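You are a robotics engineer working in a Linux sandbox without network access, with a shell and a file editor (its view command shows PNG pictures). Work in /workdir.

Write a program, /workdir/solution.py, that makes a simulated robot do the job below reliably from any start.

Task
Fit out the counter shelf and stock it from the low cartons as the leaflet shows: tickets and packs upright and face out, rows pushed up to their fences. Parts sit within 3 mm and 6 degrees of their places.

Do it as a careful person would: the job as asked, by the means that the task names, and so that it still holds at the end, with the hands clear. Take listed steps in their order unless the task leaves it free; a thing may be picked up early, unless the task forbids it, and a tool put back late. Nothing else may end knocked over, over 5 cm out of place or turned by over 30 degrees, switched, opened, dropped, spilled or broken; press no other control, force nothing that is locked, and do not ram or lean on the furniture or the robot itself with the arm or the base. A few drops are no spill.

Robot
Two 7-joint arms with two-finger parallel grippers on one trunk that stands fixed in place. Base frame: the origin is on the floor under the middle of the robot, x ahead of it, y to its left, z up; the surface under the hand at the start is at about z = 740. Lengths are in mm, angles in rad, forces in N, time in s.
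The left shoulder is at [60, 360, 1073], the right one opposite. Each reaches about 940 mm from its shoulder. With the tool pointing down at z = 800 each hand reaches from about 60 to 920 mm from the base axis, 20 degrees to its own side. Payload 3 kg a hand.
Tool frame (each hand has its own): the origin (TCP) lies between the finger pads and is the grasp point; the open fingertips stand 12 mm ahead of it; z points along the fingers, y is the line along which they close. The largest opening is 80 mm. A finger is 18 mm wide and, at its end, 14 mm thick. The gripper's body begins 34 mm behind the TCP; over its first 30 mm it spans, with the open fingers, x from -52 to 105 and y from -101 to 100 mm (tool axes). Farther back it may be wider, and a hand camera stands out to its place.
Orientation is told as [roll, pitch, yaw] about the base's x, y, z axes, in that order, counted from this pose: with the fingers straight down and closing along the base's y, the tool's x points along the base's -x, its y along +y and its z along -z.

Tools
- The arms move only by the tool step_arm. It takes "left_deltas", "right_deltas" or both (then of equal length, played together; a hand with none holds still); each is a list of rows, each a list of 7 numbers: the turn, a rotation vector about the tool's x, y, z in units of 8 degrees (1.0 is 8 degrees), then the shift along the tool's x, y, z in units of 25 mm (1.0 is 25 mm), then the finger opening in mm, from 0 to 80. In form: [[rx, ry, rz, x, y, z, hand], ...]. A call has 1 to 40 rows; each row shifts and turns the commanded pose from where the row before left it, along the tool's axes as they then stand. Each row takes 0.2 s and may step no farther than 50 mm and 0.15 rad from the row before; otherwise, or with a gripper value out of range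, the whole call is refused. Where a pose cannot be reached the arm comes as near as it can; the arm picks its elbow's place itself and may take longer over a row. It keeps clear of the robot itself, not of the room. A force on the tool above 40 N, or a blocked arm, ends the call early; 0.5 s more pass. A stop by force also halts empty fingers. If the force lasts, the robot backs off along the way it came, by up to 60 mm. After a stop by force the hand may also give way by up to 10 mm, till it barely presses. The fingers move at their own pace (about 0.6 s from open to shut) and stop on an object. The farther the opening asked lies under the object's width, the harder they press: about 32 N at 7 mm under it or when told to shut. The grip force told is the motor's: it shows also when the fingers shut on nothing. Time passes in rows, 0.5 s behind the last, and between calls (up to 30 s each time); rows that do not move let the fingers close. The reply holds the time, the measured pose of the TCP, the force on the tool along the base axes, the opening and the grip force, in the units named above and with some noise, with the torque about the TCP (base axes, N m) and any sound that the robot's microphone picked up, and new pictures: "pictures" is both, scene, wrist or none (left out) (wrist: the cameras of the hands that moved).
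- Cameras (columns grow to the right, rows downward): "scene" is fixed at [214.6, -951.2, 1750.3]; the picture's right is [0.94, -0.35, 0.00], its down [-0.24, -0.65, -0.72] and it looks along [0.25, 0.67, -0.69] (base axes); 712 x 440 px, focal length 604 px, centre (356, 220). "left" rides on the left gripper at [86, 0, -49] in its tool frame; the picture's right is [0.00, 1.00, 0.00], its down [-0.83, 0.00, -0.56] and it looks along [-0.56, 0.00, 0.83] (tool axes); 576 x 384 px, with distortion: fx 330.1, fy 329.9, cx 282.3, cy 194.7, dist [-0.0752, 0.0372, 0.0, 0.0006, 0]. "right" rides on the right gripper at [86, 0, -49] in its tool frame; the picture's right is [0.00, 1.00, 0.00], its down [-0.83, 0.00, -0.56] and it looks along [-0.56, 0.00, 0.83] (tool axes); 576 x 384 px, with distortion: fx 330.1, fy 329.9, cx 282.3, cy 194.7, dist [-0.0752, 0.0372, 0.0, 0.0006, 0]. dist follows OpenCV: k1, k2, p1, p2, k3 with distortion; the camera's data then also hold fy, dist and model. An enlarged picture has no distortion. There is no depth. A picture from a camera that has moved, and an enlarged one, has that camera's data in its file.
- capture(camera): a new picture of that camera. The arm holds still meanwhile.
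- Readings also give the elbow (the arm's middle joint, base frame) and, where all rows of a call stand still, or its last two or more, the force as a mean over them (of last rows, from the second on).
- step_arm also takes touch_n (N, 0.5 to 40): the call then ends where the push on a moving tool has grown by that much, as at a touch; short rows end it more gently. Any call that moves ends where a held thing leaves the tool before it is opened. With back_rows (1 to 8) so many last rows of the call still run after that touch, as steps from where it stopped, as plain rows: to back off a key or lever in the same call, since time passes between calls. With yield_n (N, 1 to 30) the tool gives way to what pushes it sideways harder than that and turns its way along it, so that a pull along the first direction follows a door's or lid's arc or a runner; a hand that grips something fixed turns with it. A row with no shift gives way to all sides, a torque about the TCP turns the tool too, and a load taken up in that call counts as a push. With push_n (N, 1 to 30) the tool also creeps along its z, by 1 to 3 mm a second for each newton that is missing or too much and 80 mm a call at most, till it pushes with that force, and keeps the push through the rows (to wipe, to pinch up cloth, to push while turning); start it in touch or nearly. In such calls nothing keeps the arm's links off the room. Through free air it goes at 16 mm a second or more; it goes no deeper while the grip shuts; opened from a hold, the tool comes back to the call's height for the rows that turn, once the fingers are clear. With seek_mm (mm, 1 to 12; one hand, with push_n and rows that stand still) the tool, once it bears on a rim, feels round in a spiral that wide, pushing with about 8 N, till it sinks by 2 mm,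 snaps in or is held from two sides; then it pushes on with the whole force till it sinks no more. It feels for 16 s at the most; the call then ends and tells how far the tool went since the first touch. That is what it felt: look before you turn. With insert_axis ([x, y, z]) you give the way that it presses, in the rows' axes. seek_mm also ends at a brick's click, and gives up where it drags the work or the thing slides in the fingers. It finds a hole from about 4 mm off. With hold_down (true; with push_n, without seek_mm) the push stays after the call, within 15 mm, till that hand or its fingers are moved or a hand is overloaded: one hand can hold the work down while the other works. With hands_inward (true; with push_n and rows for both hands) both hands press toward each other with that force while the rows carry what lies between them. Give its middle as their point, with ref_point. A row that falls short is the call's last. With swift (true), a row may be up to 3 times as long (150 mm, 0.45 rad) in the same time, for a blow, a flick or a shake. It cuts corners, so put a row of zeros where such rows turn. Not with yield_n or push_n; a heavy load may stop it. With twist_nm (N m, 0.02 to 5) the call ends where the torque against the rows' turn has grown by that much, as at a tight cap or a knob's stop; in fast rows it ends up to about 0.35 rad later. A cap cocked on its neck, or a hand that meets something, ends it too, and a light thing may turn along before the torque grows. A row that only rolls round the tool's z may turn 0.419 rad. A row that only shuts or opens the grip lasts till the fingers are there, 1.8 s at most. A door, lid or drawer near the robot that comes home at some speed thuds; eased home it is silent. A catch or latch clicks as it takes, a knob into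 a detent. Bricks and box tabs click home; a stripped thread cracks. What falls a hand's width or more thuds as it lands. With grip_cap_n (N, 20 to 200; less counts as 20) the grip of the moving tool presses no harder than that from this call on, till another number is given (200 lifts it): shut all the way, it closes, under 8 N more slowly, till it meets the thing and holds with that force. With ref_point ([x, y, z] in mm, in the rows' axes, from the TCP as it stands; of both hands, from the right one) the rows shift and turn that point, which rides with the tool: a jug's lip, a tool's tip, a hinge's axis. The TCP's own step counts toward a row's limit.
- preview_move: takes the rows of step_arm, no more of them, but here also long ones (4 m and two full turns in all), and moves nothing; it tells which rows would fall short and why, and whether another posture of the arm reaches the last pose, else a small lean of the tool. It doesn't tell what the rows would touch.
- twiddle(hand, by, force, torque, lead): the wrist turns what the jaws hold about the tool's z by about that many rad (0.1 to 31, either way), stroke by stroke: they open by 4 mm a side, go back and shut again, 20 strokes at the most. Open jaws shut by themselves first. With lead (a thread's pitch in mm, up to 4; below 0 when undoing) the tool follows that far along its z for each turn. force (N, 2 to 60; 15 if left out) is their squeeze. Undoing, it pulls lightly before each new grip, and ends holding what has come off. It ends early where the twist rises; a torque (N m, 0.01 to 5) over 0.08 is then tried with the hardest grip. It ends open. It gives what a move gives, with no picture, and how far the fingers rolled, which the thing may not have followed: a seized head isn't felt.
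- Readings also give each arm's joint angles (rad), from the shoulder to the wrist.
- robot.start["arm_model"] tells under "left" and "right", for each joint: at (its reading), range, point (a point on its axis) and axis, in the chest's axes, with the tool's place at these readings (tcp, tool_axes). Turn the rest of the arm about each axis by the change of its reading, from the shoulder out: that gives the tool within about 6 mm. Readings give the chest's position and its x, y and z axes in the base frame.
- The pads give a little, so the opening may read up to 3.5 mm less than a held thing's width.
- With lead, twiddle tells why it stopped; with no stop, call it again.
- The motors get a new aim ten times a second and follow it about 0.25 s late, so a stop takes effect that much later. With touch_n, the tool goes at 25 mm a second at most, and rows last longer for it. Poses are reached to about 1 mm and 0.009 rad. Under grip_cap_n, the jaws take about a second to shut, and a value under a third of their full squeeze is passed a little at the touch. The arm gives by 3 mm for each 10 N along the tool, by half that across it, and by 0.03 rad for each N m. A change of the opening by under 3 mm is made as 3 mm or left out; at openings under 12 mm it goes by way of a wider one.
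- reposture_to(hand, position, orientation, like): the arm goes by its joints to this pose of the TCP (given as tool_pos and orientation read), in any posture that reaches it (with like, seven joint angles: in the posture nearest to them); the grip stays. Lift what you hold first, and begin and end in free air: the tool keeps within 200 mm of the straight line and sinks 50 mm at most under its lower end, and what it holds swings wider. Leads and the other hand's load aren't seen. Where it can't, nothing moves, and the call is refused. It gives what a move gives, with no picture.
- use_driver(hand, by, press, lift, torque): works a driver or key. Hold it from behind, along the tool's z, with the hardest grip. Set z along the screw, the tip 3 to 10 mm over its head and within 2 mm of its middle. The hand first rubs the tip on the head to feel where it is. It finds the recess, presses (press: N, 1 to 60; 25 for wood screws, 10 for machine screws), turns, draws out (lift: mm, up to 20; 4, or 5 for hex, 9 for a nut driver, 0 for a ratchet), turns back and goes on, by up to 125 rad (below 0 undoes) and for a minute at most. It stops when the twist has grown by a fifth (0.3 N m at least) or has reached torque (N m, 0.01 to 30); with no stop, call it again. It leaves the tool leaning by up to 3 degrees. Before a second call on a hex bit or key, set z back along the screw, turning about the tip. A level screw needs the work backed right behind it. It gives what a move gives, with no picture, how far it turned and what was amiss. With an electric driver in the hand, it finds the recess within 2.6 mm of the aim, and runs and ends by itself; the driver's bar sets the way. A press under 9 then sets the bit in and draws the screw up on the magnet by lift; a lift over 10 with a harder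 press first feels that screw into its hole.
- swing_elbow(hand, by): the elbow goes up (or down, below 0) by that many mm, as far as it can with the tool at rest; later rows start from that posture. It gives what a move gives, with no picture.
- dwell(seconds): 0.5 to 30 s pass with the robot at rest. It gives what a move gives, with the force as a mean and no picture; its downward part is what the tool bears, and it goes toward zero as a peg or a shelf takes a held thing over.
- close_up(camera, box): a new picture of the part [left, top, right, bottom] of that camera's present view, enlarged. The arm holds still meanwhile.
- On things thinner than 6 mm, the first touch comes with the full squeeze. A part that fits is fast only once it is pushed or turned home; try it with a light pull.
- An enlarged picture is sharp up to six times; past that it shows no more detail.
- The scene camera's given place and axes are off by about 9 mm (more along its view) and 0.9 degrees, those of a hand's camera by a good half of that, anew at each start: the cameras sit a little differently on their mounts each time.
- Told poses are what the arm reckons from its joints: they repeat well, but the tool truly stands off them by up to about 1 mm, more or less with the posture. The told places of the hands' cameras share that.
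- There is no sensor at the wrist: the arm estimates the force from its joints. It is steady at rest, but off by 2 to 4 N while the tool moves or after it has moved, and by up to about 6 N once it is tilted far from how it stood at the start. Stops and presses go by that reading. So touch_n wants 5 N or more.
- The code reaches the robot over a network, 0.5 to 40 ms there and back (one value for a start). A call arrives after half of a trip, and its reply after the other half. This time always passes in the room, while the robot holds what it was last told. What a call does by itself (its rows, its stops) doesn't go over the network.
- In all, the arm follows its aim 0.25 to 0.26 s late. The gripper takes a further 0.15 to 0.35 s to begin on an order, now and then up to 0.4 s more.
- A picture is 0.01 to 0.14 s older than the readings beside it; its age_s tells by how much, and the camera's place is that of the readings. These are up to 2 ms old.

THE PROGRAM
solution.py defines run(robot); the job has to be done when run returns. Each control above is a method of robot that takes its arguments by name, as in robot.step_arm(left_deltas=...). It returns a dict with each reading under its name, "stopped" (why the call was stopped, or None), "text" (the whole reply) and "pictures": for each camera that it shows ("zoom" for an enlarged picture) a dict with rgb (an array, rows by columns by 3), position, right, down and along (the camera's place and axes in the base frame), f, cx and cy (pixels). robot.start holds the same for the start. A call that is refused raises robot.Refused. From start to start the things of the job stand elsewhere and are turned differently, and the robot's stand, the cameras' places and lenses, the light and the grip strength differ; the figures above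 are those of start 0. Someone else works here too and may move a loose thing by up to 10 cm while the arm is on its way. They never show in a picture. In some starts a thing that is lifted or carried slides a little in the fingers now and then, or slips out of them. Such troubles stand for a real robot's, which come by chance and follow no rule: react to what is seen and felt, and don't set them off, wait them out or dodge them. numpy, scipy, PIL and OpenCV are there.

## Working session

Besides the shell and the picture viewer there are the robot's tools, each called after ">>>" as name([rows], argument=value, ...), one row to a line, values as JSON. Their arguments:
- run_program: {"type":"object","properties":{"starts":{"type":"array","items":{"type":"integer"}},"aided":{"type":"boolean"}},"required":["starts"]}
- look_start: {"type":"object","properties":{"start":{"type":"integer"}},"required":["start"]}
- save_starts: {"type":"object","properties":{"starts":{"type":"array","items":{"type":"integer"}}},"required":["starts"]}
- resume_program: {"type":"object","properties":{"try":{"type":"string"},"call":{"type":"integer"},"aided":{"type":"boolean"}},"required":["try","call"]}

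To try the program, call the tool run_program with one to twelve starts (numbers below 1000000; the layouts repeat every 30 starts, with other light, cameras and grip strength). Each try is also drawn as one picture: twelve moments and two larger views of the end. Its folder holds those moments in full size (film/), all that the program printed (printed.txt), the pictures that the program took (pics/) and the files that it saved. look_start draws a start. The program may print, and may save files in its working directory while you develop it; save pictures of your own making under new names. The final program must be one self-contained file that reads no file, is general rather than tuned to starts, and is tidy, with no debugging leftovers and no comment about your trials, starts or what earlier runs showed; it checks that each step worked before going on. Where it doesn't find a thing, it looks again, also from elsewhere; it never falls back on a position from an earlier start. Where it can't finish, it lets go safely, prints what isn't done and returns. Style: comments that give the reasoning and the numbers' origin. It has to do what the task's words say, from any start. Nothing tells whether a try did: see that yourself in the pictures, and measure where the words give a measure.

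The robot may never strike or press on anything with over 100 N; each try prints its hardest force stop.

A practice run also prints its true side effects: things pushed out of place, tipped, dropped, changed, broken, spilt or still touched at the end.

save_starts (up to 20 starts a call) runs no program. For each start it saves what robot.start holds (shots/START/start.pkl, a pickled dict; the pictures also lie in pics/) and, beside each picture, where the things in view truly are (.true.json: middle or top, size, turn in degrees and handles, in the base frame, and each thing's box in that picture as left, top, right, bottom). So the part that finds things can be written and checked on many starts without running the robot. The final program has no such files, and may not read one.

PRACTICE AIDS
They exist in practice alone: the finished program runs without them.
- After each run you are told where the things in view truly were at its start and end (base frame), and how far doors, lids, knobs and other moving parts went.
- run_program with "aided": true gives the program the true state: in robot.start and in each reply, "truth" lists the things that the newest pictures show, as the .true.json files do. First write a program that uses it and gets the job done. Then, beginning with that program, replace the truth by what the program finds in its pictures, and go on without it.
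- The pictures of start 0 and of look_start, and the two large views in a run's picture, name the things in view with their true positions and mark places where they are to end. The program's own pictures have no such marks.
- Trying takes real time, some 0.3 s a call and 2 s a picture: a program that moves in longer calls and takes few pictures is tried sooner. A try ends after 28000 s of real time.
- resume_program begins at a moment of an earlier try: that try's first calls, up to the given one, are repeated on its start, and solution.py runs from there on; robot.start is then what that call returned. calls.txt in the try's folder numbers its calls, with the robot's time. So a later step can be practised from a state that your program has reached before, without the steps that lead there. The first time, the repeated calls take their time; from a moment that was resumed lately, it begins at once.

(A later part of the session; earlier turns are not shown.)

```bash
cd /workdir && cat src/50_righting.py
```

```text
# ---------------------------------------------------------------- standing it up again

# What the gripper shows from below, in the tool's frame: x from and to, y from and to, z, and
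# whether the part moves with the fingers. These are the pads, their flanks, the body and the camera.
UNDERSIDE = ((-9, 9, 0, 14, TIP, 1), (-9, 9, 0, 27, -12, 1), (-18, 18, 0, 101, -35, 0), (-52, 106, 0, 20, -44, 0))
HANDS_APART = 53.0         # two grippers that cross on one thing clear each other at this distance


def depth_in(points, boxes):
    """How far the points have to rise to be above all these upright boxes."""
    depth = 0.0
    for frame, half in boxes:
        local = frame.inverse()(points)
        depth = np.max((half[2] - local[:, 2]) * np.all(abs(local[:, :2]) < half[:2], 1), initial=depth)
    return depth


def clearance(pose, opening, boxes):
    """How far the gripper has to rise from this pose to clear the boxes."""
    points = np.vstack([grid(np.linspace(x0, x1, 24), np.linspace(y0, y1, 18) + moves * opening / 2, z)
                        for x0, x1, y0, y1, z, moves in UNDERSIDE]).reshape(-1, 3)
    return depth_in(pose(np.vstack([points, points * [1, -1, 1]])), boxes)


def fingertips(arm, point, yaw):
    """The hand with its tips at this point, turned the way round that suits the wrist."""
    return min((hand(*point + TIP * UP, yaw + turn) for turn in (0, np.pi)),
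               key=lambda pose: abs(arm.angles(pose)[2] + 0.5 * arm.side))


def press(arm, kind, point, yaw):
    """Sets the fingertips, spread along a thing, on this point of it; returns their height."""
    pose = fingertips(arm, point, yaw)
    arm.opening = 0.25 * kind.length
    arm.move(*arm.way_to(pose.at_height(CLEAR_Z - 30)))
    if not arm.touch_down(pose.shifted(12 * UP), pose.shifted(-14 * UP)) or arm.pose.origin[2] > pose.origin[2] + 12:
        raise Trouble("the fingertips did not come down on it")
    return arm.pose.origin[2] - TIP


def drag(arm, *poses):
    """Takes the thing along under the fingertips, whose rubber holds better than any floor."""
    stopped = arm.feel(*poses, pace=3, push_n=5)
    arm.move(arm.pose.shifted(20 * UP), pace=4)
    if stopped:
        raise Trouble("it could not be dragged")


def slide(arm, kind, frame, along, shift):
    """Shifts a standing pack by a pinch so far along it, near its end."""
    grasp = frame @ grip_on(arm, kind, arm.side * along)
    arm.opening = kind.thickness + 4
    arm.move(*arm.way_to(grasp.shifted(60 * UP)))
    if arm.touch_down(grasp.shifted(20 * UP), grasp) and arm.pose.origin[2] > grasp.origin[2] + 10:
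        raise Trouble("the fingers did not get round its end")
    arm.grip(0, grip_cap_n=20)
    arm.feel(arm.pose.shifted(shift), pace=2, touch_n=8)
    let_go(arm)


def tip_up(arm, kind, frame):
    """Stands a leaning pack up by drawing its highest edge round the edge that it stands on."""
    lean = lean_of(frame)
    if lean < 0:
        frame, lean = frame @ HALF_TURN, -lean
    wide, tall = kind.thickness - 2 * PACK_ROUNDING, kind.height - 2 * PACK_ROUNDING
    span, balance = np.hypot(wide, tall), np.arctan2(wide, tall)
    high = press(arm, kind, frame([-wide / 2, 0, -PACK_ROUNDING]) + PACK_ROUNDING * UP, heading(frame))
    # Pictures make a steep lean look less than it is; then the height of that edge tells it better.
    felt = balance + np.arccos(min((high - CARTON_Z - 2 * PACK_ROUNDING + 1) / span, 1))
    log('TIP', np.degrees(lean), np.degrees(felt), high)
    lean = np.clip(felt, lean, lean + 0.3)

    def edge(angle):
        back = span * np.sin(angle - balance) + 2 * PACK_ROUNDING * angle
        return Frame.at(yaw=heading(frame))([back, 0, span * np.cos(angle - balance)])

    drag(arm, *(arm.pose.shifted(edge(angle) - edge(lean)) for angle in np.linspace(lean, 0, 16)))


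def plough(arm, kind, frame, boxes):
    """Pushes a steeply leaning pack from behind, if there is room, over the carton's wall. It rises
    on its foot, or else it slides until it lies flat."""
    if lean_of(frame) < 0:
        frame = frame @ HALF_TURN
    lean, rear = lean_of(frame), frame([kind.thickness / 2 - PACK_ROUNDING, 0, -PACK_ROUNDING])
    stroke = (kind.height - 2 * PACK_ROUNDING) * np.sin(lean) + PACK_ROUNDING * lean
    touching = Frame.at(*rear[:2], CARTON_Z + max(CARTON.height, kind.height - 43), heading(frame))
    way = [fingertips(arm, touching([PACK_ROUNDING + 9 + x, 0, 0]), heading(frame)) for x in (7, 3 - stroke, 8 - stroke)]
    if not arm.reaches(way[0]) or any(clearance(pose, 0.25 * kind.length, boxes) for pose in way):
        return False
    arm.opening = 0.25 * kind.length
    sweep(arm, way)
    return True


def roll_up(arm, kind, frame):
    """Stands a lying pack up on its foot, if it is too tall to fit between the fingers: one
    fingertip hooks under the top while the other bears on the face near the foot."""
    floor = press(arm, kind, frame([0, 0, -kind.height / 2]) + kind.thickness / 2 * UP, heading(frame)) - kind.thickness
    foot = Frame.at(*frame([0, 0, -kind.height])[:2], floor, np.arctan2(*frame.axes[1::-1, 2]))
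    camera = -arm.side * np.sign(foot.axes[0, 0]) * np.pi / 2
    hook, rise = 6.5, kind.thickness - 6.5      # the hooking tip's height, and the other's above it

    def holding(angle, opening):
        # The hand turns with the pack, but by 0.9 rad at most, or its body would meet the floor.
        edge = Frame([PACK_ROUNDING, 0, PACK_ROUNDING])
        pack = foot @ edge @ Frame.at(-PACK_ROUNDING * angle, pitch=-angle) @ edge.inverse()
        tilt = max(np.arcsin(rise / opening), angle - 0.9)
        return pack @ Frame.at(kind.height, 0, hook, pitch=tilt) @ hand(-opening / 2, 0, TIP, camera)

    last, beyond = holding(0, kind.span), 8 * foot.axes[:, 0]
    arm.move(arm.pose.shifted(30 * UP))
    arm.opening = kind.span
    arm.move(*arm.way_to(last.shifted(beyond + 110 * UP)))
    if arm.touch_down(last.shifted(beyond + 56 * UP), last.shifted(beyond + 50 * UP)):
        raise Trouble("something is in the way of the hand")
    arm.reply = arm.robot.swing_elbow(hand=arm.name, by=-90)     # keeps the wrist off its stop
    if arm.feel(last.shifted(beyond + 3 * UP), last.shifted(3 * UP), touch_n=8):
        if np.linalg.norm(arm.pose.origin - last.origin) > 7:
            raise Trouble("the fingers did not get round it")
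    arm.move(last.shifted(-2 * UP), pace=2)
    for degrees in range(0, 86, 5):
        arm.opening = kind.span * np.interp(degrees, [50, 75], [1, 0.75])
        pose = holding(np.radians(degrees), arm.opening)
        ease = np.clip(0.25 * (arm.force[2] - 10), -1.5, 3)      # about 10 N keep the foot from sliding
        arm.move((arm.pose @ last.inverse() @ pose).shifted(ease * UP))
        last = pose
    arm.move(arm.pose.shifted(8 * UP), arm.pose.shifted(25 * UP - 3 * beyond), pace=5)


def sweep(arm, way):
    """Lowers the open fingers at the start of the way and moves them slowly along it."""
    arm.move(*arm.way_to(way[0].shifted(45 * UP)))
    arm.touch_down(way[0].shifted(9 * UP), way[0])
    short = max(0, arm.pose.origin[2] - way[0].origin[2])
    if short > 9:
        raise Trouble("the fingers did not get round it")
    arm.feel(*(pose.shifted(share * short * UP) for pose, share in zip(way, np.linspace(1.3, 0, len(way)))),
             pace=3, touch_n=8)


def straddling(arm, kind, frame, angle, along, back, depth):
    """The hand across the top of a plate that has swung on its foot to this lean; so far back
    from the top toward the foot, and with the tips so far under the top."""
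    foot = Frame.at(*frame([0, 0, -kind.height]), heading(frame))
    x, z = kind.height * np.sin(angle) - np.sign(lean_of(frame)) * back, kind.height * np.cos(angle)
    return foot @ grip_on(arm, kind, along).at_height(z - depth + TIP).shifted([x, 0, 0])


def pull_up(arm, kind, frame, home, boxes):
    """Takes a leaning plate, if there is room: one finger catches its top edge and swings it up
    about its foot, going deeper as it does, and then both close on it."""
    lean = lean_of(frame)
    opening = 22 if abs(lean) < 0.9 else 30      # the other finger has to clear the sloping face
    back = opening / 2 - 1

    def way(along):
        angles = np.linspace(lean, np.sign(lean) * back / kind.height, 9)
        return [straddling(arm, kind, frame, lean, along, back - 6, 9),
                *(straddling(arm, kind, frame, angle, along, back, 9 + 16 * share ** 2)
                  for angle, share in zip(angles, np.linspace(0, 1, 9)))]

    def rises(along):
        return [clearance(pose, opening, boxes) for pose in way(along)]

    along = min(np.linspace(-1, 1, 21) * (kind.length / 2 - 8), key=lambda along: max(rises(along)) + abs(along) / 20)
    if max(rises(along)[:2]) > 7 or max(rises(along)) > 14:
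        return False
    arm.opening = opening
    sweep(arm, [pose.shifted(rise * UP) for pose, rise in zip(way(along), rises(along))])
    close_on(arm, Load(kind, grip_on(arm, kind, along).at_height(-8), kind.thickness, home), kind.squeeze)
    return True


def shove(arm, kind, frame, boxes):
    """Pushes a leaning plate 30 mm along, so that its end comes free of the one it leans on."""
    for end in (1, -1):
        way = [straddling(arm, kind, frame, lean_of(frame), end * (kind.length / 2 + past), -3, 22)
               for past in (16, -21, -17)]
        if arm.reaches(way[0]) and not clearance(way[0], 22, boxes):
            arm.opening = 22
            sweep(arm, way)
            return True
    return False


def facing(kind, frame):
    """Only a ticket has a face that matters; another plate is counted the way that suits the wrist."""
    return frame if kind in TICKETS or frame.axes[1, 1] > 0 else frame @ HALF_TURN


def edge_grip(arms, kind, frame, boxes, spare):
    """An arm and its grip on a lying thing's top and foot, with so much room to spare between the
    fingers and the boxes; or None. The grip leaves enough of the thing free for the other hand."""
    upper, end = np.sign(frame.axes[2, 0]), kind.length / 2 - 9
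    alongs = [HANDS_APART / 2] if kind.is_pack else np.arange(HANDS_APART - end, end, 4)
    for along in sorted(alongs, key=lambda along: abs(along - HANDS_APART / 2)):
        for arm in arms:
            grip = (Frame.at(0, arm.side * along, -kind.height / 2, pitch=upper * np.pi / 2)
                    @ hand(0, 0, max(1, TIP - kind.thickness / 2), -arm.side * np.pi / 2))
            if arm.reaches(frame @ grip) and not clearance(frame @ grip, kind.span + 2 * spare, boxes):
                return arm, grip
    return None


def take_flat(arm, kind, frame, grip):
    """Takes a lying thing by its top and foot, after a touch has told its height exactly."""
    face = frame([0, 0, -kind.height / 2]) + kind.thickness / 2 / abs(frame.axes[2, 0]) * UP
    slope = 9 * abs(frame.axes[2, 2] / frame.axes[2, 0])         # a fingertip's side meets it first
    frame = frame.shifted((press(arm, kind, face, heading(frame)) - slope - face[2]) * UP)
    arm.move(arm.pose.shifted(70 * UP))
    arm.opening = kind.span
    grasp = frame @ grip
    above = grasp @ Frame([0, 0, -7 - kind.thickness])
    arm.move(*arm.way_to(above.shifted(50 * UP), 0))
    arm.touch_down(above, grasp)
    if np.linalg.norm(arm.pose.origin - grasp.origin) > 2.5 + 3 * kind.is_pack:
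        raise Trouble("the fingers did not get round it")
    close_on(arm, Load(kind, grip, kind.height, frame), GENTLE)


def hand_over(giver, taker, home):
    """Passes a thing that is held by top and foot to the other hand, which takes it by its faces.
    Each hand leans by 45 degrees, so that neither wrist is strained."""
    kind, grip = giver.load.kind, giver.load.grip
    upper = np.sign(grip.origin[0])
    meet = Frame.at(430, 0, 1000, roll=giver.side * np.pi / 4) @ Frame.at(yaw=upper * giver.side * np.pi / 2)
    hold = grip_on(taker, kind, HANDS_APART - giver.side * grip.origin[1])
    giver.move(*giver.way_to(meet @ grip), pace=CARRY_PACE)
    taker.opening = kind.thickness + 21
    taker.move(meet @ hold @ Frame([30, 0, -130]), meet @ hold @ Frame([0, 0, -50]))
    try:
        if taker.feel(meet @ hold, touch_n=6):
            raise Trouble("the other hand did not get round it")
        close_on(taker, Load(kind, hold, kind.thickness, home), kind.squeeze)
        giver.load = None
    finally:
        empty = giver if taker.load else taker
        empty.grip(empty.width + 12)
        empty.move(empty.pose @ Frame([0, 0, -40]), empty.pose @ Frame([40, 0, -130]))
```

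```bash
cd /workdir && cat src/60_job.py; cat dev/drops.py dev/exp15.py; ls dev
```

```text
# ---------------------------------------------------------------- the job

FENCE_X = -2.1             # midway between the front rail and the deck
RACK_X = -122.0            # about where the rack's middle is, from the shelf
ATTEMPTS, MOVES = 5, 10    # at most: tries of one step, and moves to stand one thing up

# A lavender pack is so tall that fingers cannot push it low enough: it would tip. So it is set
# down leaning back by this much, which makes room for the front finger, and rocks upright against
# the row as the fingers leave.
LEAN = np.radians(13)

# The leaflet's steps in their order: what goes where, in the shelf's frame.
STEPS = [*((DIVIDER, DECK_DEPTH / 2, y) for y in GROOVES),
         *((kind, FENCE_X, y) for kind, y in zip((LONG_FENCE, SHORT_FENCE, LONG_FENCE), LANES)),
         *((kind, HOLDER_X, y) for kind, y in zip(TICKETS, LANES)),
         *((kind, (i + 0.5) * kind.thickness, y)
           for kind, y, count in zip(PACKS, LANES, (3, 3, 4)) for i in range(count))]

# A thing that was seen to stand. Only the best sightings of a kind are sure; the others are
# kept in case one of those proves wrong.
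Thing = namedtuple("Thing", "kind frame sure")


class Stray:
    """A thing that fell: where it last was, and how the moves to stand it up have gone."""

    def __init__(self, kind, frame):
        self.kind, self.frame = kind, frame
        self.moves = self.tips = self.failures = 0


def seat_of(kind, x, y, side=1):
    """A thing's place, in the shelf's frame. A divider may go in either way round."""
    return Frame.at(x, y, kind.height - SEAT_DEPTH * (not kind.is_pack), side * np.pi / 2 * (kind is DIVIDER))


def overlaps(kind, frame, other):
    """Whether the other frame lies so near a thing that it cannot be that of a second one."""
    return np.all(abs(frame.inverse()(other.origin)[:2]) < (kind.thickness / 2 + 12, kind.length / 2))


class Job:
    def __init__(self, robot):
        self.robot = robot
        self.arms = [Arm(robot, "left"), Arm(robot, "right")]
        self.shelf = Frame.at(500, 40, DECK_Z)
        self.active, self.parked = None, set()
        self.standing = []       # things that wait to be taken
        self.placed = {}         # seat: the kind there, and its frame in the shelf's
        self.strays = []         # things that fell and are not stood up yet
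        self.homes = {}          # kind: where the last one was taken from
        self.rack = None         # the rack's middle line, at its floor

    # ---- sharing the room between the arms

    def use(self, arm):
        """Sends the other arm out of the way, to its own side and with its elbow up."""
        for other in self.arms:
            if other is not arm and other not in self.parked:
                aside = hand(400, other.side * 620, 1050, -other.side * 0.8)
                try:
                    other.move(*other.way_to(aside, 950))
                except Trouble:      # it cannot rise straight up from where it is
                    other.move(aside)
                other.take_posture(ELBOW_UP)
                self.parked.add(other)
        self.parked.discard(arm)
        self.active = arm
        return arm

    def nearest(self, *places):
        return min(self.arms, key=lambda arm: max(map(arm.stretch, places)))

    def worker(self, place):
        """The nearer arm, unless the place is too close under its shoulder."""
        return min(self.arms, key=lambda arm: max(arm.stretch(place), REACH * (arm.stretch(place) < NEAR)))

    def choose_grip(self, kind, frame, goal):
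        """The arm and grip for a thing. A plate is taken off its middle, so that the camera sees
        past its end; a pack only where the arm would not reach it or its goal otherwise."""
        if kind.is_pack:
            first = self.nearest(goal if self.between_cartons(frame) else frame)
            alongs = np.array([0, 0.25, -0.25]) * kind.length
        else:
            first, alongs = self.nearest(frame, goal), [max(0, kind.length / 2 - 60)]

        def drawbacks(way):
            arm, grip = way
            return not arm.reaches(frame @ grip), arm is not first, not arm.reaches(goal @ grip)

        return min(((arm, grip_on(arm, kind, along)) for along in alongs for arm in self.arms),
                   key=drawbacks)

    # ---- finding things

    def between_cartons(self, frame):
        return abs(self.shelf.inverse()(frame.origin)[1]) < SHELF_HALF

    def on_shelf(self, frame):
        return self.between_cartons(frame) and self.shelf.inverse()(frame.origin)[0] > -40

    def missing(self, kind):
        return sum(other is kind and (x, y) not in self.placed for other, x, y in STEPS)

    def boxes(self):
        """Boxes round all loose things whose places are known."""
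        return [*(kind.box(frame) for kind, frame, sure in self.standing if sure),
                *(kind.box(self.shelf @ seat) for kind, seat in self.placed.values())]

    def forget(self, kind, frame):
        """Drops all sightings within a thing's outline."""
        self.standing = [thing for thing in self.standing if not overlaps(kind, frame, thing.frame)]

    def survey(self, packs, shift):
        """Notes roughly where all packs or all plates stand, from high above the cartons or the rack."""
        found = {kind: [] for kind in KINDS if kind.is_pack == packs and self.missing(kind)}
        for x, y in ((40, 370), (40, -350)) if packs else ((-135, 100), (-135, -80)):
            middle = self.shelf @ Frame([x + shift[0], y + shift[1], 0])
            arm = self.use(self.nearest(middle))
            picture = arm.look_down(middle.at_height(1150 if packs else 1100).origin,
                                    0 if packs else arm.side * np.pi / 2)
            for kind in found:
                if packs:
                    seen = sightings(picture, kind, middle.at_height(CARTON_Z + kind.height), (290, 130), 0.45, 4)
                    seen = [sighting for sighting in seen if genuine(picture, kind, *sighting)]
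                else:
                    seen = sightings(picture, kind, middle.at_height(RACK_Z + kind.height), (110, 230), 0.15, 5)
                    seen = [sighting for sighting in seen if sighting[0] > 0.55 * seen[0][0]]
                found[kind] += [(score, frame) for score, frame in seen
                                if not (self.between_cartons if packs else self.on_shelf)(frame)]
        self.standing = [thing for thing in self.standing if thing.kind.is_pack and self.between_cartons(thing.frame)]
        for kind, seen in found.items():
            frames = []
            for _, frame in sorted(seen, key=lambda sighting: -sighting[0]):
                if not any(overlaps(kind, other, frame) for other in frames):
                    frames.append(frame)
            count = self.missing(kind) - sum(thing.kind is kind for thing in self.strays + self.standing)
            self.standing += [Thing(kind, frame, rank < count) for rank, frame in enumerate(frames)]
        surveyed(self)

    def pick(self, kind, frame, goal):
        """Measures the thing that was seen here and takes it; returns the arm, or None if it is gone."""
        arm = None
        while frame:
            chosen, grip = self.choose_grip(kind, frame, goal)
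            if chosen is arm:
                self.forget(kind, frame)
                self.homes[kind] = frame
                if not kind.is_pack and not self.on_shelf(frame):
                    slot = 0 if kind in TICKETS else 1 if kind in FENCES else 2.5
                    self.rack = Frame.at(*frame.origin[:2], RACK_Z, wrap(frame.yaw, np.pi)) @ Frame([(1.5 - slot) * SLOT_PITCH, 0, 0])
                take(arm, kind, frame, grip)
                return arm
            arm = self.use(chosen)
            frame = inspect(arm, kind, frame)
        return None

    def fetch(self, kind, spot):
        """Finds a thing of this kind and takes it; returns the arm that holds it."""
        goal, gone = self.shelf @ spot, []

        def order(thing):
            # The front of a lane is the easiest to reach, so it gets the packs from farthest away.
            if kind.is_pack:
                return not thing.sure, not self.on_shelf(thing.frame), -self.nearest(thing.frame).stretch(goal)
            return not thing.sure, abs(thing.frame.origin[1] - goal.origin[1]) * (self.missing(kind) > 1)

        if (self.missing(kind) <= sum(stray.kind is kind for stray in self.strays)
                and not any(thing.kind is kind and thing.sure for thing in self.standing)):
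            raise Trouble("it has fallen and could not be stood up")
        for shift in (None, (0, 0), (-70, 70), (70, -70)):
            if shift:
                self.survey(kind.is_pack, shift)
            for thing in sorted((thing for thing in self.standing if thing.kind is kind), key=order):
                self.standing.remove(thing)
                arm = self.pick(kind, thing.frame, goal)
                if arm:
                    return arm
                gone.append(thing.frame)
        if not gone:
            raise Trouble("it was not found")
        self.homes[kind] = gone[0]
        raise Astray("it no longer stands where it was", kind, gone[0])

    # ---- things that fell

    def search(self, kind, last):
        """The frame of a stray thing, looked for where it last was and then all round there."""
        for shift in ((0, 0), (150, 0), (0, 170), (0, -170), (-150, 0)):
            near = last.shifted([*shift, 0])
            for _ in range(2):
                frame = locate(self.use(self.worker(near)), kind, near, self.boxes())
                if not frame:
                    break
                middle = frame([0, 0, -kind.height / 2])
                if np.linalg.norm((middle - near.origin)[:2]) < 70:
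                    return frame
                near = Frame(middle, last.axes)
        return None

    def free_spot(self, arm, kind):
        """A place for a pack on the rack, which is empty by now."""
        spots = [arm.shelf @ Frame.at(RACK_X, arm.side * y, kind.height + RAILS_Z - DECK_Z, arm.side * np.pi / 2)
                 for y in (150, 90, 30, -30, -90, -150, 210, -210)]
        return min(spots, key=lambda spot: (depth_in(spot([[0, 0, -40]]), self.boxes()),
                                            not arm.reaches(spot @ grip_on(arm, kind, HANDS_APART / 2))))

    def set_aside(self, thing):
        """Moves a pack out of its carton."""
        kind, frame, _ = thing
        self.standing.remove(thing)
        arm = self.pick(kind, frame, frame)
        if not arm:
            raise Astray("it no longer stands where it was", kind, frame)
        spot = self.free_spot(arm, kind)
        stand(arm, spot, 0)
        self.standing.append(Thing(kind, spot, True))

    def clear_out(self, carton, reach):
        """Sets aside the packs within this reach along a carton, the tallest first; returns whether
        there were any."""
        def inside(things):
            return [thing for thing in things if np.all(abs(carton.inverse()(thing.frame.origin)[:2]) < (80, reach))]

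        def waiting():
            return inside(thing for thing in self.standing if thing.sure)

        others = waiting()
        for thing in others:         # the fall may have shifted them, or tipped them over as well
            self.standing.remove(thing)
            frame = inspect(self.use(self.worker(thing.frame)), thing.kind, thing.frame)
            if frame:
                self.standing.append(Thing(thing.kind, frame, True))
            else:
                self.strays.append(Stray(thing.kind, thing.frame))
        for stray in inside(self.strays):
            if not stray.moves:
                others.append(stray)
                self.recover(stray)
        for _ in range(2 * len(others)):
            thing = max(waiting(), key=lambda thing: (thing.kind is LAVENDER, thing.kind.length), default=None)
            if thing and not self.make_room(thing):
                self.set_aside(thing)
        return bool(others)

    def obstacles(self, carton=None):
        """The boxes that fingers must keep out of. Those of the floors end a little under their
        tops, since fingertips may come down as far as that."""
        walls = [(carton @ Frame([x * 79, y * 159, 0]), (82 - 79 * abs(x), 162 - 159 * abs(y), 2))
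                 for x, y in ((1, 0), (-1, 0), (0, 1), (0, -1)) if carton]
        return [*self.boxes(), *fittings(self.shelf), *walls,
                (Frame(), (2000, 2000, BENCH_Z - 2.5)), (self.rack, (RACK_HALF, 260, RAILS_Z - RACK_Z - 2.5)),
                (self.shelf @ Frame([60, 0, -20]), (94, SHELF_HALF, 5.5)),
                (self.shelf @ Frame([DECK_DEPTH / 2, 0, -20]), (DECK_DEPTH / 2, SHELF_HALF, 17.5)),
                (self.shelf @ Frame([DECK_DEPTH + 3, 0, 0]), (5, SHELF_HALF, WALL_HEIGHT + 2))]

    def pass_back(self, kind, frame, carton=None):
        """Takes a lying thing by its top and foot, if there is room, and passes it to the other hand."""
        arms = sorted(self.arms, key=lambda arm: arm.stretch(frame))
        for spare in (5, 1, -2):
            way = edge_grip(arms, kind, frame, self.obstacles(carton), spare)
            if way:
                giver, grip = way
                taker = arms[giver is arms[0]]
                take_flat(self.use(giver), kind, frame, grip)
                self.parked.clear()
                hand_over(giver, taker, self.free_spot(taker, kind) if kind.is_pack else self.homes[kind])
                return True
        return False

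    def right_pack(self, kind, frame, stray):
        """One move toward standing a pack up."""
        arm, middle, carton = self.active, frame @ Frame([0, 0, -kind.height / 2]), None
        if abs(lean_of(frame)) < 1.3 and stray.tips < 3:
            stray.tips += 1
            if abs(lean_of(frame)) > 0.6 and plough(arm, kind, frame, self.obstacles()):
                return
            if abs(lean_of(frame)) < 0.9:
                return tip_up(arm, kind, frame)
        if not self.between_cartons(middle):
            guess = Frame.at(*middle.origin[:2], BENCH_Z + CARTON.height, np.pi / 2)
            score, carton = sightings(arm.look_down(middle.at_height(1150).origin), CARTON, guess, (60, 150), 0.45)[0]
            log('CARTON', score, carton.origin, np.degrees(carton.yaw))
            carton = carton if score > 0.05 else None
        fits = kind.height < kind.span
        if fits and not stray.failures % 2 and self.pass_back(kind, facing(kind, frame), carton):
            return
        if carton:
            # Rolling it up takes the whole carton: the pack's foot has to lie in the middle of it.
            way = carton.axes[:, 1] * np.sign(carton.axes[:, 1] @ frame.axes[:, 2])
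            shift = (carton.origin + (kind.height / 2 + 8) * way * (not fits) - middle.origin) * [1, 1, 0]
            if fits and self.clear_out(Frame(middle.origin, carton.axes), 125) or self.clear_out(carton, 170):
                return
< truncated lines 296-363 >
...ll_into_slot(self, kind, last):
        """Whether a plate stands in the slot that it was over, of the rack or of the shelf."""
        slots = [self.homes[kind], *(self.shelf @ seat_of(*step) for step in STEPS if step[0] is kind)]
        return any(overlaps(kind, slot, last) and self.stands_again(kind, slot) for slot in slots)

    def neighbour(self, kind, frame):
        """The gap between a thing's top and the nearest thing that stands beside it, and that thing."""
        beside = [(abs(thing.frame.inverse()(frame.origin)), thing) for thing in self.standing
                  if thing.sure and thing.frame is not frame]
        return min(((x - (kind.thickness + thing.kind.thickness) / 2, thing) for (x, y, _), thing in beside
                    if y < (kind.length + thing.kind.length) / 2), key=lambda pair: pair[0], default=(np.inf, None))

    def propped(self, kind, frame):
        """A thing that leans on its neighbour is half hidden, and may seem to stand upright. A plate
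        cannot do that there; a pack can, but is then about 4 mm lower than it is over its edge."""
        gap, other = self.neighbour(kind, frame)
        if abs(lean_of(frame)) > 0.3 or gap > 8:
            return frame
        if not kind.is_pack:
            lean = -0.5 * np.sign(frame.inverse()(self.homes[kind].origin)[0])
            return Frame.at(*frame.origin[:2], RACK_Z + kind.height * np.cos(lean), heading(frame), lean)
        side = np.sign(frame.inverse()(other.frame.origin)[0])
        high = press(self.active, kind, frame([-6 * side, 0, 2]), heading(frame))
        log('PROPPED', high - CARTON_Z - kind.height)
        return Frame.at(*frame.origin, heading(frame), 0.38 * side * (high > CARTON_Z + kind.height + 1))

    def make_room(self, thing):
        """Makes room for a finger beside a pack, if that is needed; returns whether it was. A taller
        neighbour is set aside, and from any other the pack is drawn away by its end."""
        kind, frame, _ = thing
        gap, other = self.neighbour(kind, frame)
        log('GAP', gap, other and other.kind.name)
        taller = other.kind.height - kind.height if other else 0
        if gap > np.interp(taller, [-20, 0, 20], [-5, 25, 27.5]):      # a finger widens upward
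            return False
        if taller > 10:
            self.set_aside(other)
        else:
            x, y, _ = frame.inverse()(other.frame.origin)
            along = np.clip(y - np.copysign(other.kind.length / 2 - 3, y), -kind.length / 3, kind.length / 3)
            shift = -np.sign(x) * (28 - gap) * frame.axes[:, 0]
            slide(self.use(self.worker(frame)), kind, frame, along, shift)
            self.standing[self.standing.index(thing)] = Thing(kind, frame.shifted(shift), True)
        return True

    def recover(self, stray):
        """Stands a stray thing up, so that it can be taken as before."""
        kind = stray.kind
        while stray.moves < MOVES:
            stray.moves += 1
            if not kind.is_pack and self.fell_into_slot(kind, stray.frame):
                return self.strays.remove(stray)
            frame = self.search(kind, stray.frame)
            if not frame:
                stray.moves += MOVES // 2
                raise Trouble("it is lost")
            frame = self.propped(kind, frame)
            stray.frame = frame @ Frame([0, 0, -kind.height / 2])
            if abs(lean_of(frame)) < 0.17 and self.stands_again(kind, frame):
                self.strays.remove(stray)
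                if kind.is_pack:
                    self.make_room(self.standing[0])
                return
            (self.right_pack if kind.is_pack else self.right_plate)(kind, frame, stray)
            for arm in self.arms:
                if arm.load:
                    stray.frame = arm.load.home
                    put_back(self.use(arm))
            stray.failures = 0

    # ---- dividers, fences and tickets

    def fit(self, kind, x, y):
        if (x, y) not in self.placed:
            arm = self.fetch(kind, seat_of(kind, x, y, 0))
            seat = seat_of(kind, x, y, arm.side)
            if kind in TICKETS:
                # Tickets stand near the bench's edge; they leave it before they are lifted high.
                inward = max(0, RACK_X - self.shelf.inverse()(arm.pose.origin)[0])
                arm.move(arm.pose.shifted(SAG * UP), arm.pose.shifted([inward, 0, SAG]), pace=CARRY_PACE)
            # A divider ends at the back wall, so it comes down past the wall a little in front of it.
            hover = seat.shifted([-6.0 if kind is DIVIDER else 0, 0, SEAT_DEPTH + SAG])
            carry(arm, arm.shelf @ hover)
            if arm.feel(arm.shelf @ hover @ arm.load.grip, touch_n=8):
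                raise Trouble("something is in the way of its slot")
            boxes = [other.box(arm.shelf @ place) for other, place in [*self.placed.values(), (kind, hover)]]
            place = shelf_in(arm.look(), boxes) @ seat
            held(arm, kind, 'carried')
            if not slot_in(arm, place, 2):
                raise Trouble("it did not go into its slot")
            let_go(arm)
            self.placed[x, y] = kind, seat
        self.straighten(*self.placed[x, y])

    def straighten(self, kind, seat):
        """A slot has play, and a plate that is let go may tip over to one side of it."""
        arm = self.use(self.worker(self.shelf @ seat))
        place = arm.shelf @ seat
        for attempt in range(8):
            lean, high = gauge(arm, kind, place)
            if abs(high) > 4 or abs(lean) > 8:
                raise Astray("it does not sit in its slot", kind, place)
            if abs(lean) < 2.7 + 0.1 * attempt:
                return
            nudge(arm, kind, place, lean)
        raise Trouble("it leans in its slot")

    # ---- packs

    def check_row(self, arm, kind, seats):
        """Checks that packs stand at these seats; returns how far back from its seat the last is."""
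        offsets = []
        for i, seat in enumerate(reversed(seats)):
            place = arm.shelf @ seat
            if i % 2 == 0:       # a picture is sure to show two of them
                picture = arm.look_down(place.origin + VIEW_HEIGHT * UP)
            score, seen = sightings(picture, kind, place, (kind.thickness / 3, 8), 0.08)[0]
            off = place.inverse() @ seen
            log('row', arm.robot.n, round(score, 2), off.origin, round(np.degrees(off.yaw), 1))
            if score < 0.22 or abs(off.yaw) > 0.2:
                raise Astray("it does not stand in its row", kind, place)
            offsets.append(off.origin[0])
        lane(arm, kind)
        return offsets[0]

    def push(self, kind, seat, gap):
        """Pushes a pack up to its seat from behind, with the fingers spread and as low as the
        gripper's body allows. The hand leans back a little, so that only the tips touch."""
        back, y = seat.origin[0] + kind.thickness / 2, seat.origin[1]
        arm = self.use(self.nearest(self.shelf @ seat))
        low, behind = kind.height - 43, back + gap + 4
        lean = 0.06 if arm.excess(arm.shelf @ hand(behind + 11, y, 100, 0, 0.14)) else 0.14

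        def tips(x, z):
            return arm.shelf @ hand(x, y, z, 0, lean) @ Frame([-9, 0, -TIP])

        arm.opening = 0.4 * kind.length
        way = [tips(behind, low)]
        if behind > DECK_DEPTH - 24:
            # Too near the back wall for the fingers: they make room while they go down.
            behind = max(behind - 2, DECK_DEPTH - 23)
            way = [tips(behind, kind.height - 16), tips(DECK_DEPTH - 26, min(kind.height - 22, WALL_HEIGHT + 3)),
                   tips(DECK_DEPTH - 28, low)]
        arm.move(*arm.way_to(tips(behind, kind.height + 20)))
        if arm.feel(*way, touch_n=8) and arm.pose.origin[2] > way[-1].origin[2] + 6:
            raise Trouble("the fingers did not get behind the row")
        arm.feel(tips(back + 0.3, low), pace=3, touch_n=8)
        log('pushed', arm.pose.origin - tips(back, low).origin)
        arm.move(arm.pose.shifted([3, 0, 2]), arm.pose.shifted([6, 0, 58]), pace=12)

    def stock(self, kind, x, y):
        seat = Frame([x, y, kind.height])
        row = sorted(key for key, (other, _) in self.placed.items() if other is kind and key[0] < x)
        if len(row) < x // kind.thickness:
            raise Trouble("a pack in front of it is missing")
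        if (x, y) not in self.placed:
            slack = self.placed[row[-1]][1].origin[0] - row[-1][0] if row else 0
            spot = seat.shifted([slack + FINGER_GAP if row else 0, 0, 0])
            leant = seat.shifted([0.3 * len(row), 0, 0]) @ leaning(kind, LEAN)
            leans = kind is LAVENDER and bool(row)
            arm = self.fetch(kind, leant.shifted([slack + 3, 0, 0]) if leans else spot)
            if not arm.reaches(self.shelf @ spot @ arm.load.grip) and kind is not LAVENDER:
                # Too far for this arm: the other takes over from the right lane, which is still empty.
                relay = arm.shelf @ Frame([kind.thickness / 2 + 8, LANES[2], kind.height])
                stand(arm, relay, 0)
                self.standing.append(Thing(kind, relay, True))
                arm = self.fetch(kind, spot)
            if leans and not arm.excess(arm.shelf @ leant.shifted([slack + 3, 0, 0]) @ arm.load.grip):
                stand(arm, arm.shelf @ leant, 3, slack)
                self.close_up(kind, [*row, (x, y)])
            else:
                stand(arm, arm.shelf @ spot.shifted([0 if row else 0.5, 0, 0]), 3 if row else 5)
                self.placed[x, y] = kind, spot
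        row.append((x, y))
        for _ in range(3):
            arm = self.use(self.active or self.nearest(self.shelf @ seat))
            gap = self.placed[x, y][1].origin[0] - x + self.check_row(arm, kind, [self.placed[key][1] for key in row])
            if gap < 2 or (kind is LAVENDER and len(row) < 4):
                return
            self.push(kind, seat, gap)
            self.close_up(kind, row)
        raise Trouble("its row is not pushed up to the fence")

    def close_up(self, kind, row):
        self.placed.update({key: (kind, Frame([*key, kind.height])) for key in row})

    # ---- carrying on after trouble

    def free_hands(self):
        """Puts back what a hand holds, and lifts both hands clear."""
        for arm in sorted(self.arms, key=lambda arm: bool(arm.load)):
            if arm.load:
                kind, home = arm.load.kind, arm.load.home
                put_back(self.use(arm))
                raise Astray("it was put back", kind, home)
            if arm not in self.parked:
                arm.opening = max(arm.opening, arm.width + 4 * (arm.opening == 0))
                arm.feel(arm.within_reach(arm.pose.at_height(max(arm.pose.origin[2], CLEAR_Z))), pace=12)

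    def attempt(self, action, stray=None):
        """Runs the action; returns what went wrong, or None. After trouble the hands are freed,
        and a thing that went astray is noted, unless it is the stray one that was being seen to."""
        problem = None
        for act in (action, *[self.free_hands] * 3):
            try:
                act()
                break
            except Astray as astray:
                log('ASTRAY', astray); print('\n', self.robot.n, astray.kind.name, astray, end=';')
                problem = problem or astray
                if not stray or stray.kind is not astray.kind:
                    stray = Stray(astray.kind, astray.frame)
                    self.strays.append(stray)
                stray.frame = astray.frame
                self.placed = {key: (kind, seat) for key, (kind, seat) in self.placed.items()
                               if np.linalg.norm(self.shelf(seat.origin) - astray.frame.origin) > 8}
            except (Trouble, self.robot.Refused) as trouble:
                log('TROUBLE', trouble); 'stood up' in str(trouble) or print('', self.robot.n, trouble, end=';')
                problem = problem or trouble
        return problem

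    def do(self, kind, x, y):
        """One step of the leaflet, tried again after trouble; returns what went wrong, or None.
        A stray thing that cannot be stood up now gets another try when its neighbours are gone."""
        for _ in range(ATTEMPTS):
            log('=====', kind.name, x, y)
            for stray in [stray for stray in self.strays if stray.kind is kind]:
                stray.failures += bool(self.attempt(lambda: self.recover(stray), stray))
            problem = self.attempt(lambda: (self.stock if kind.is_pack else self.fit)(kind, x, y))
            if not problem:
                break
        return problem

    def begin(self):
        for arm in self.arms:
            calibrate(self.use(arm))
            self.shelf, self.rack = arm.shelf, (arm.shelf @ Frame([RACK_X, 0, 0])).at_height(RACK_Z)

    def run(self):
        problem = self.attempt(self.begin) and self.attempt(self.begin)
        problems = dict.fromkeys(STEPS, problem)
        for step in STEPS:
            problems[step] = problems[step] or self.do(*step)
        self.attempt(lambda: self.use(None))
        for (kind, x, y), problem in problems.items():
            if problem or (x, y) not in self.placed:
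                print(f"Not done: the {kind.name} at ({x:.0f}, {y:.0f}) on the shelf:",
                      problem or "it did not stay in its place")


def run(robot):
    Job(robot).run()
# ---- practice drops: the hand tilts and opens during chosen lifts
_rng=np.random.default_rng()
_carry=carry
DROP=dict(test=lambda arm:False)
def carry(arm, place):
    if not DROP['test'](arm): return _carry(arm, place)
    kind, grip = arm.load.kind, arm.load.grip
    tallest = DECK_Z + (kind.height if kind.is_pack else DIVIDER.height - SEAT_DEPTH)
    up, *across, _ = arm.way_to(place @ grip, tallest + SAG + kind.height + grip.origin[2])
    tilt=_rng.choice([-1,1])*_rng.uniform(*DROP.get('tilt',(.03,.2)))
    arm.move(up.shifted(-_rng.uniform(0,20)*UP)@Frame.at(roll=tilt),pace=CARRY_PACE)
    arm.load=None; arm.opening=max(12,arm.width+8); arm.step([[0.]*6]*3)
    raise Astray("drop",kind,arm.pose@grip.inverse())
def run(robot):
    job=Job(Spy(robot)); job.begin()
    todo=[]
    DROP['test']=lambda arm: bool(todo) and todo.pop()
    DROP['tilt']=(.03,.15)
    for kind,x,y in STEPS[:10]:
        todo[:]=[kind is not DIVIDER or _rng.random()<.4]
        p=job.do(kind,x,y)
        if p: print('FAILED',p); break
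ATTEMPTS=3; MOVES=6
ba0.py
ba1.py
base.py
calls.sh
chk.py
debug.py
drops.py
ed.py
ev1.py
ev10.py
ev11.py
ev12.py
ev2.py
ev3.py
ev4.py
ev5.py
ev6.py
ev7.py
ev8.py
ev9.py
exp1.py
exp10.py
exp11.py
exp11_ok.py
exp12.py
exp13.py
exp14.py
exp15.py
exp16.py
exp17.py
exp18.py
exp19.py
exp2.py
exp3.py
exp4.py
exp5.py
exp6.py
exp7.py
exp8.py
exp9.py
geo.py
harvest.py
harvest2.py
harvest3.py
ik.py
last.py
ld.py
lg.sh
lg2.sh
load.py
m2.py
mkprint.py
mo.py
mol.sh
mont.py
moved.py
quad.py
resume.py
rows.pk
shape.py
skins.pk
skins2.pk
src_v1
x.sh
```

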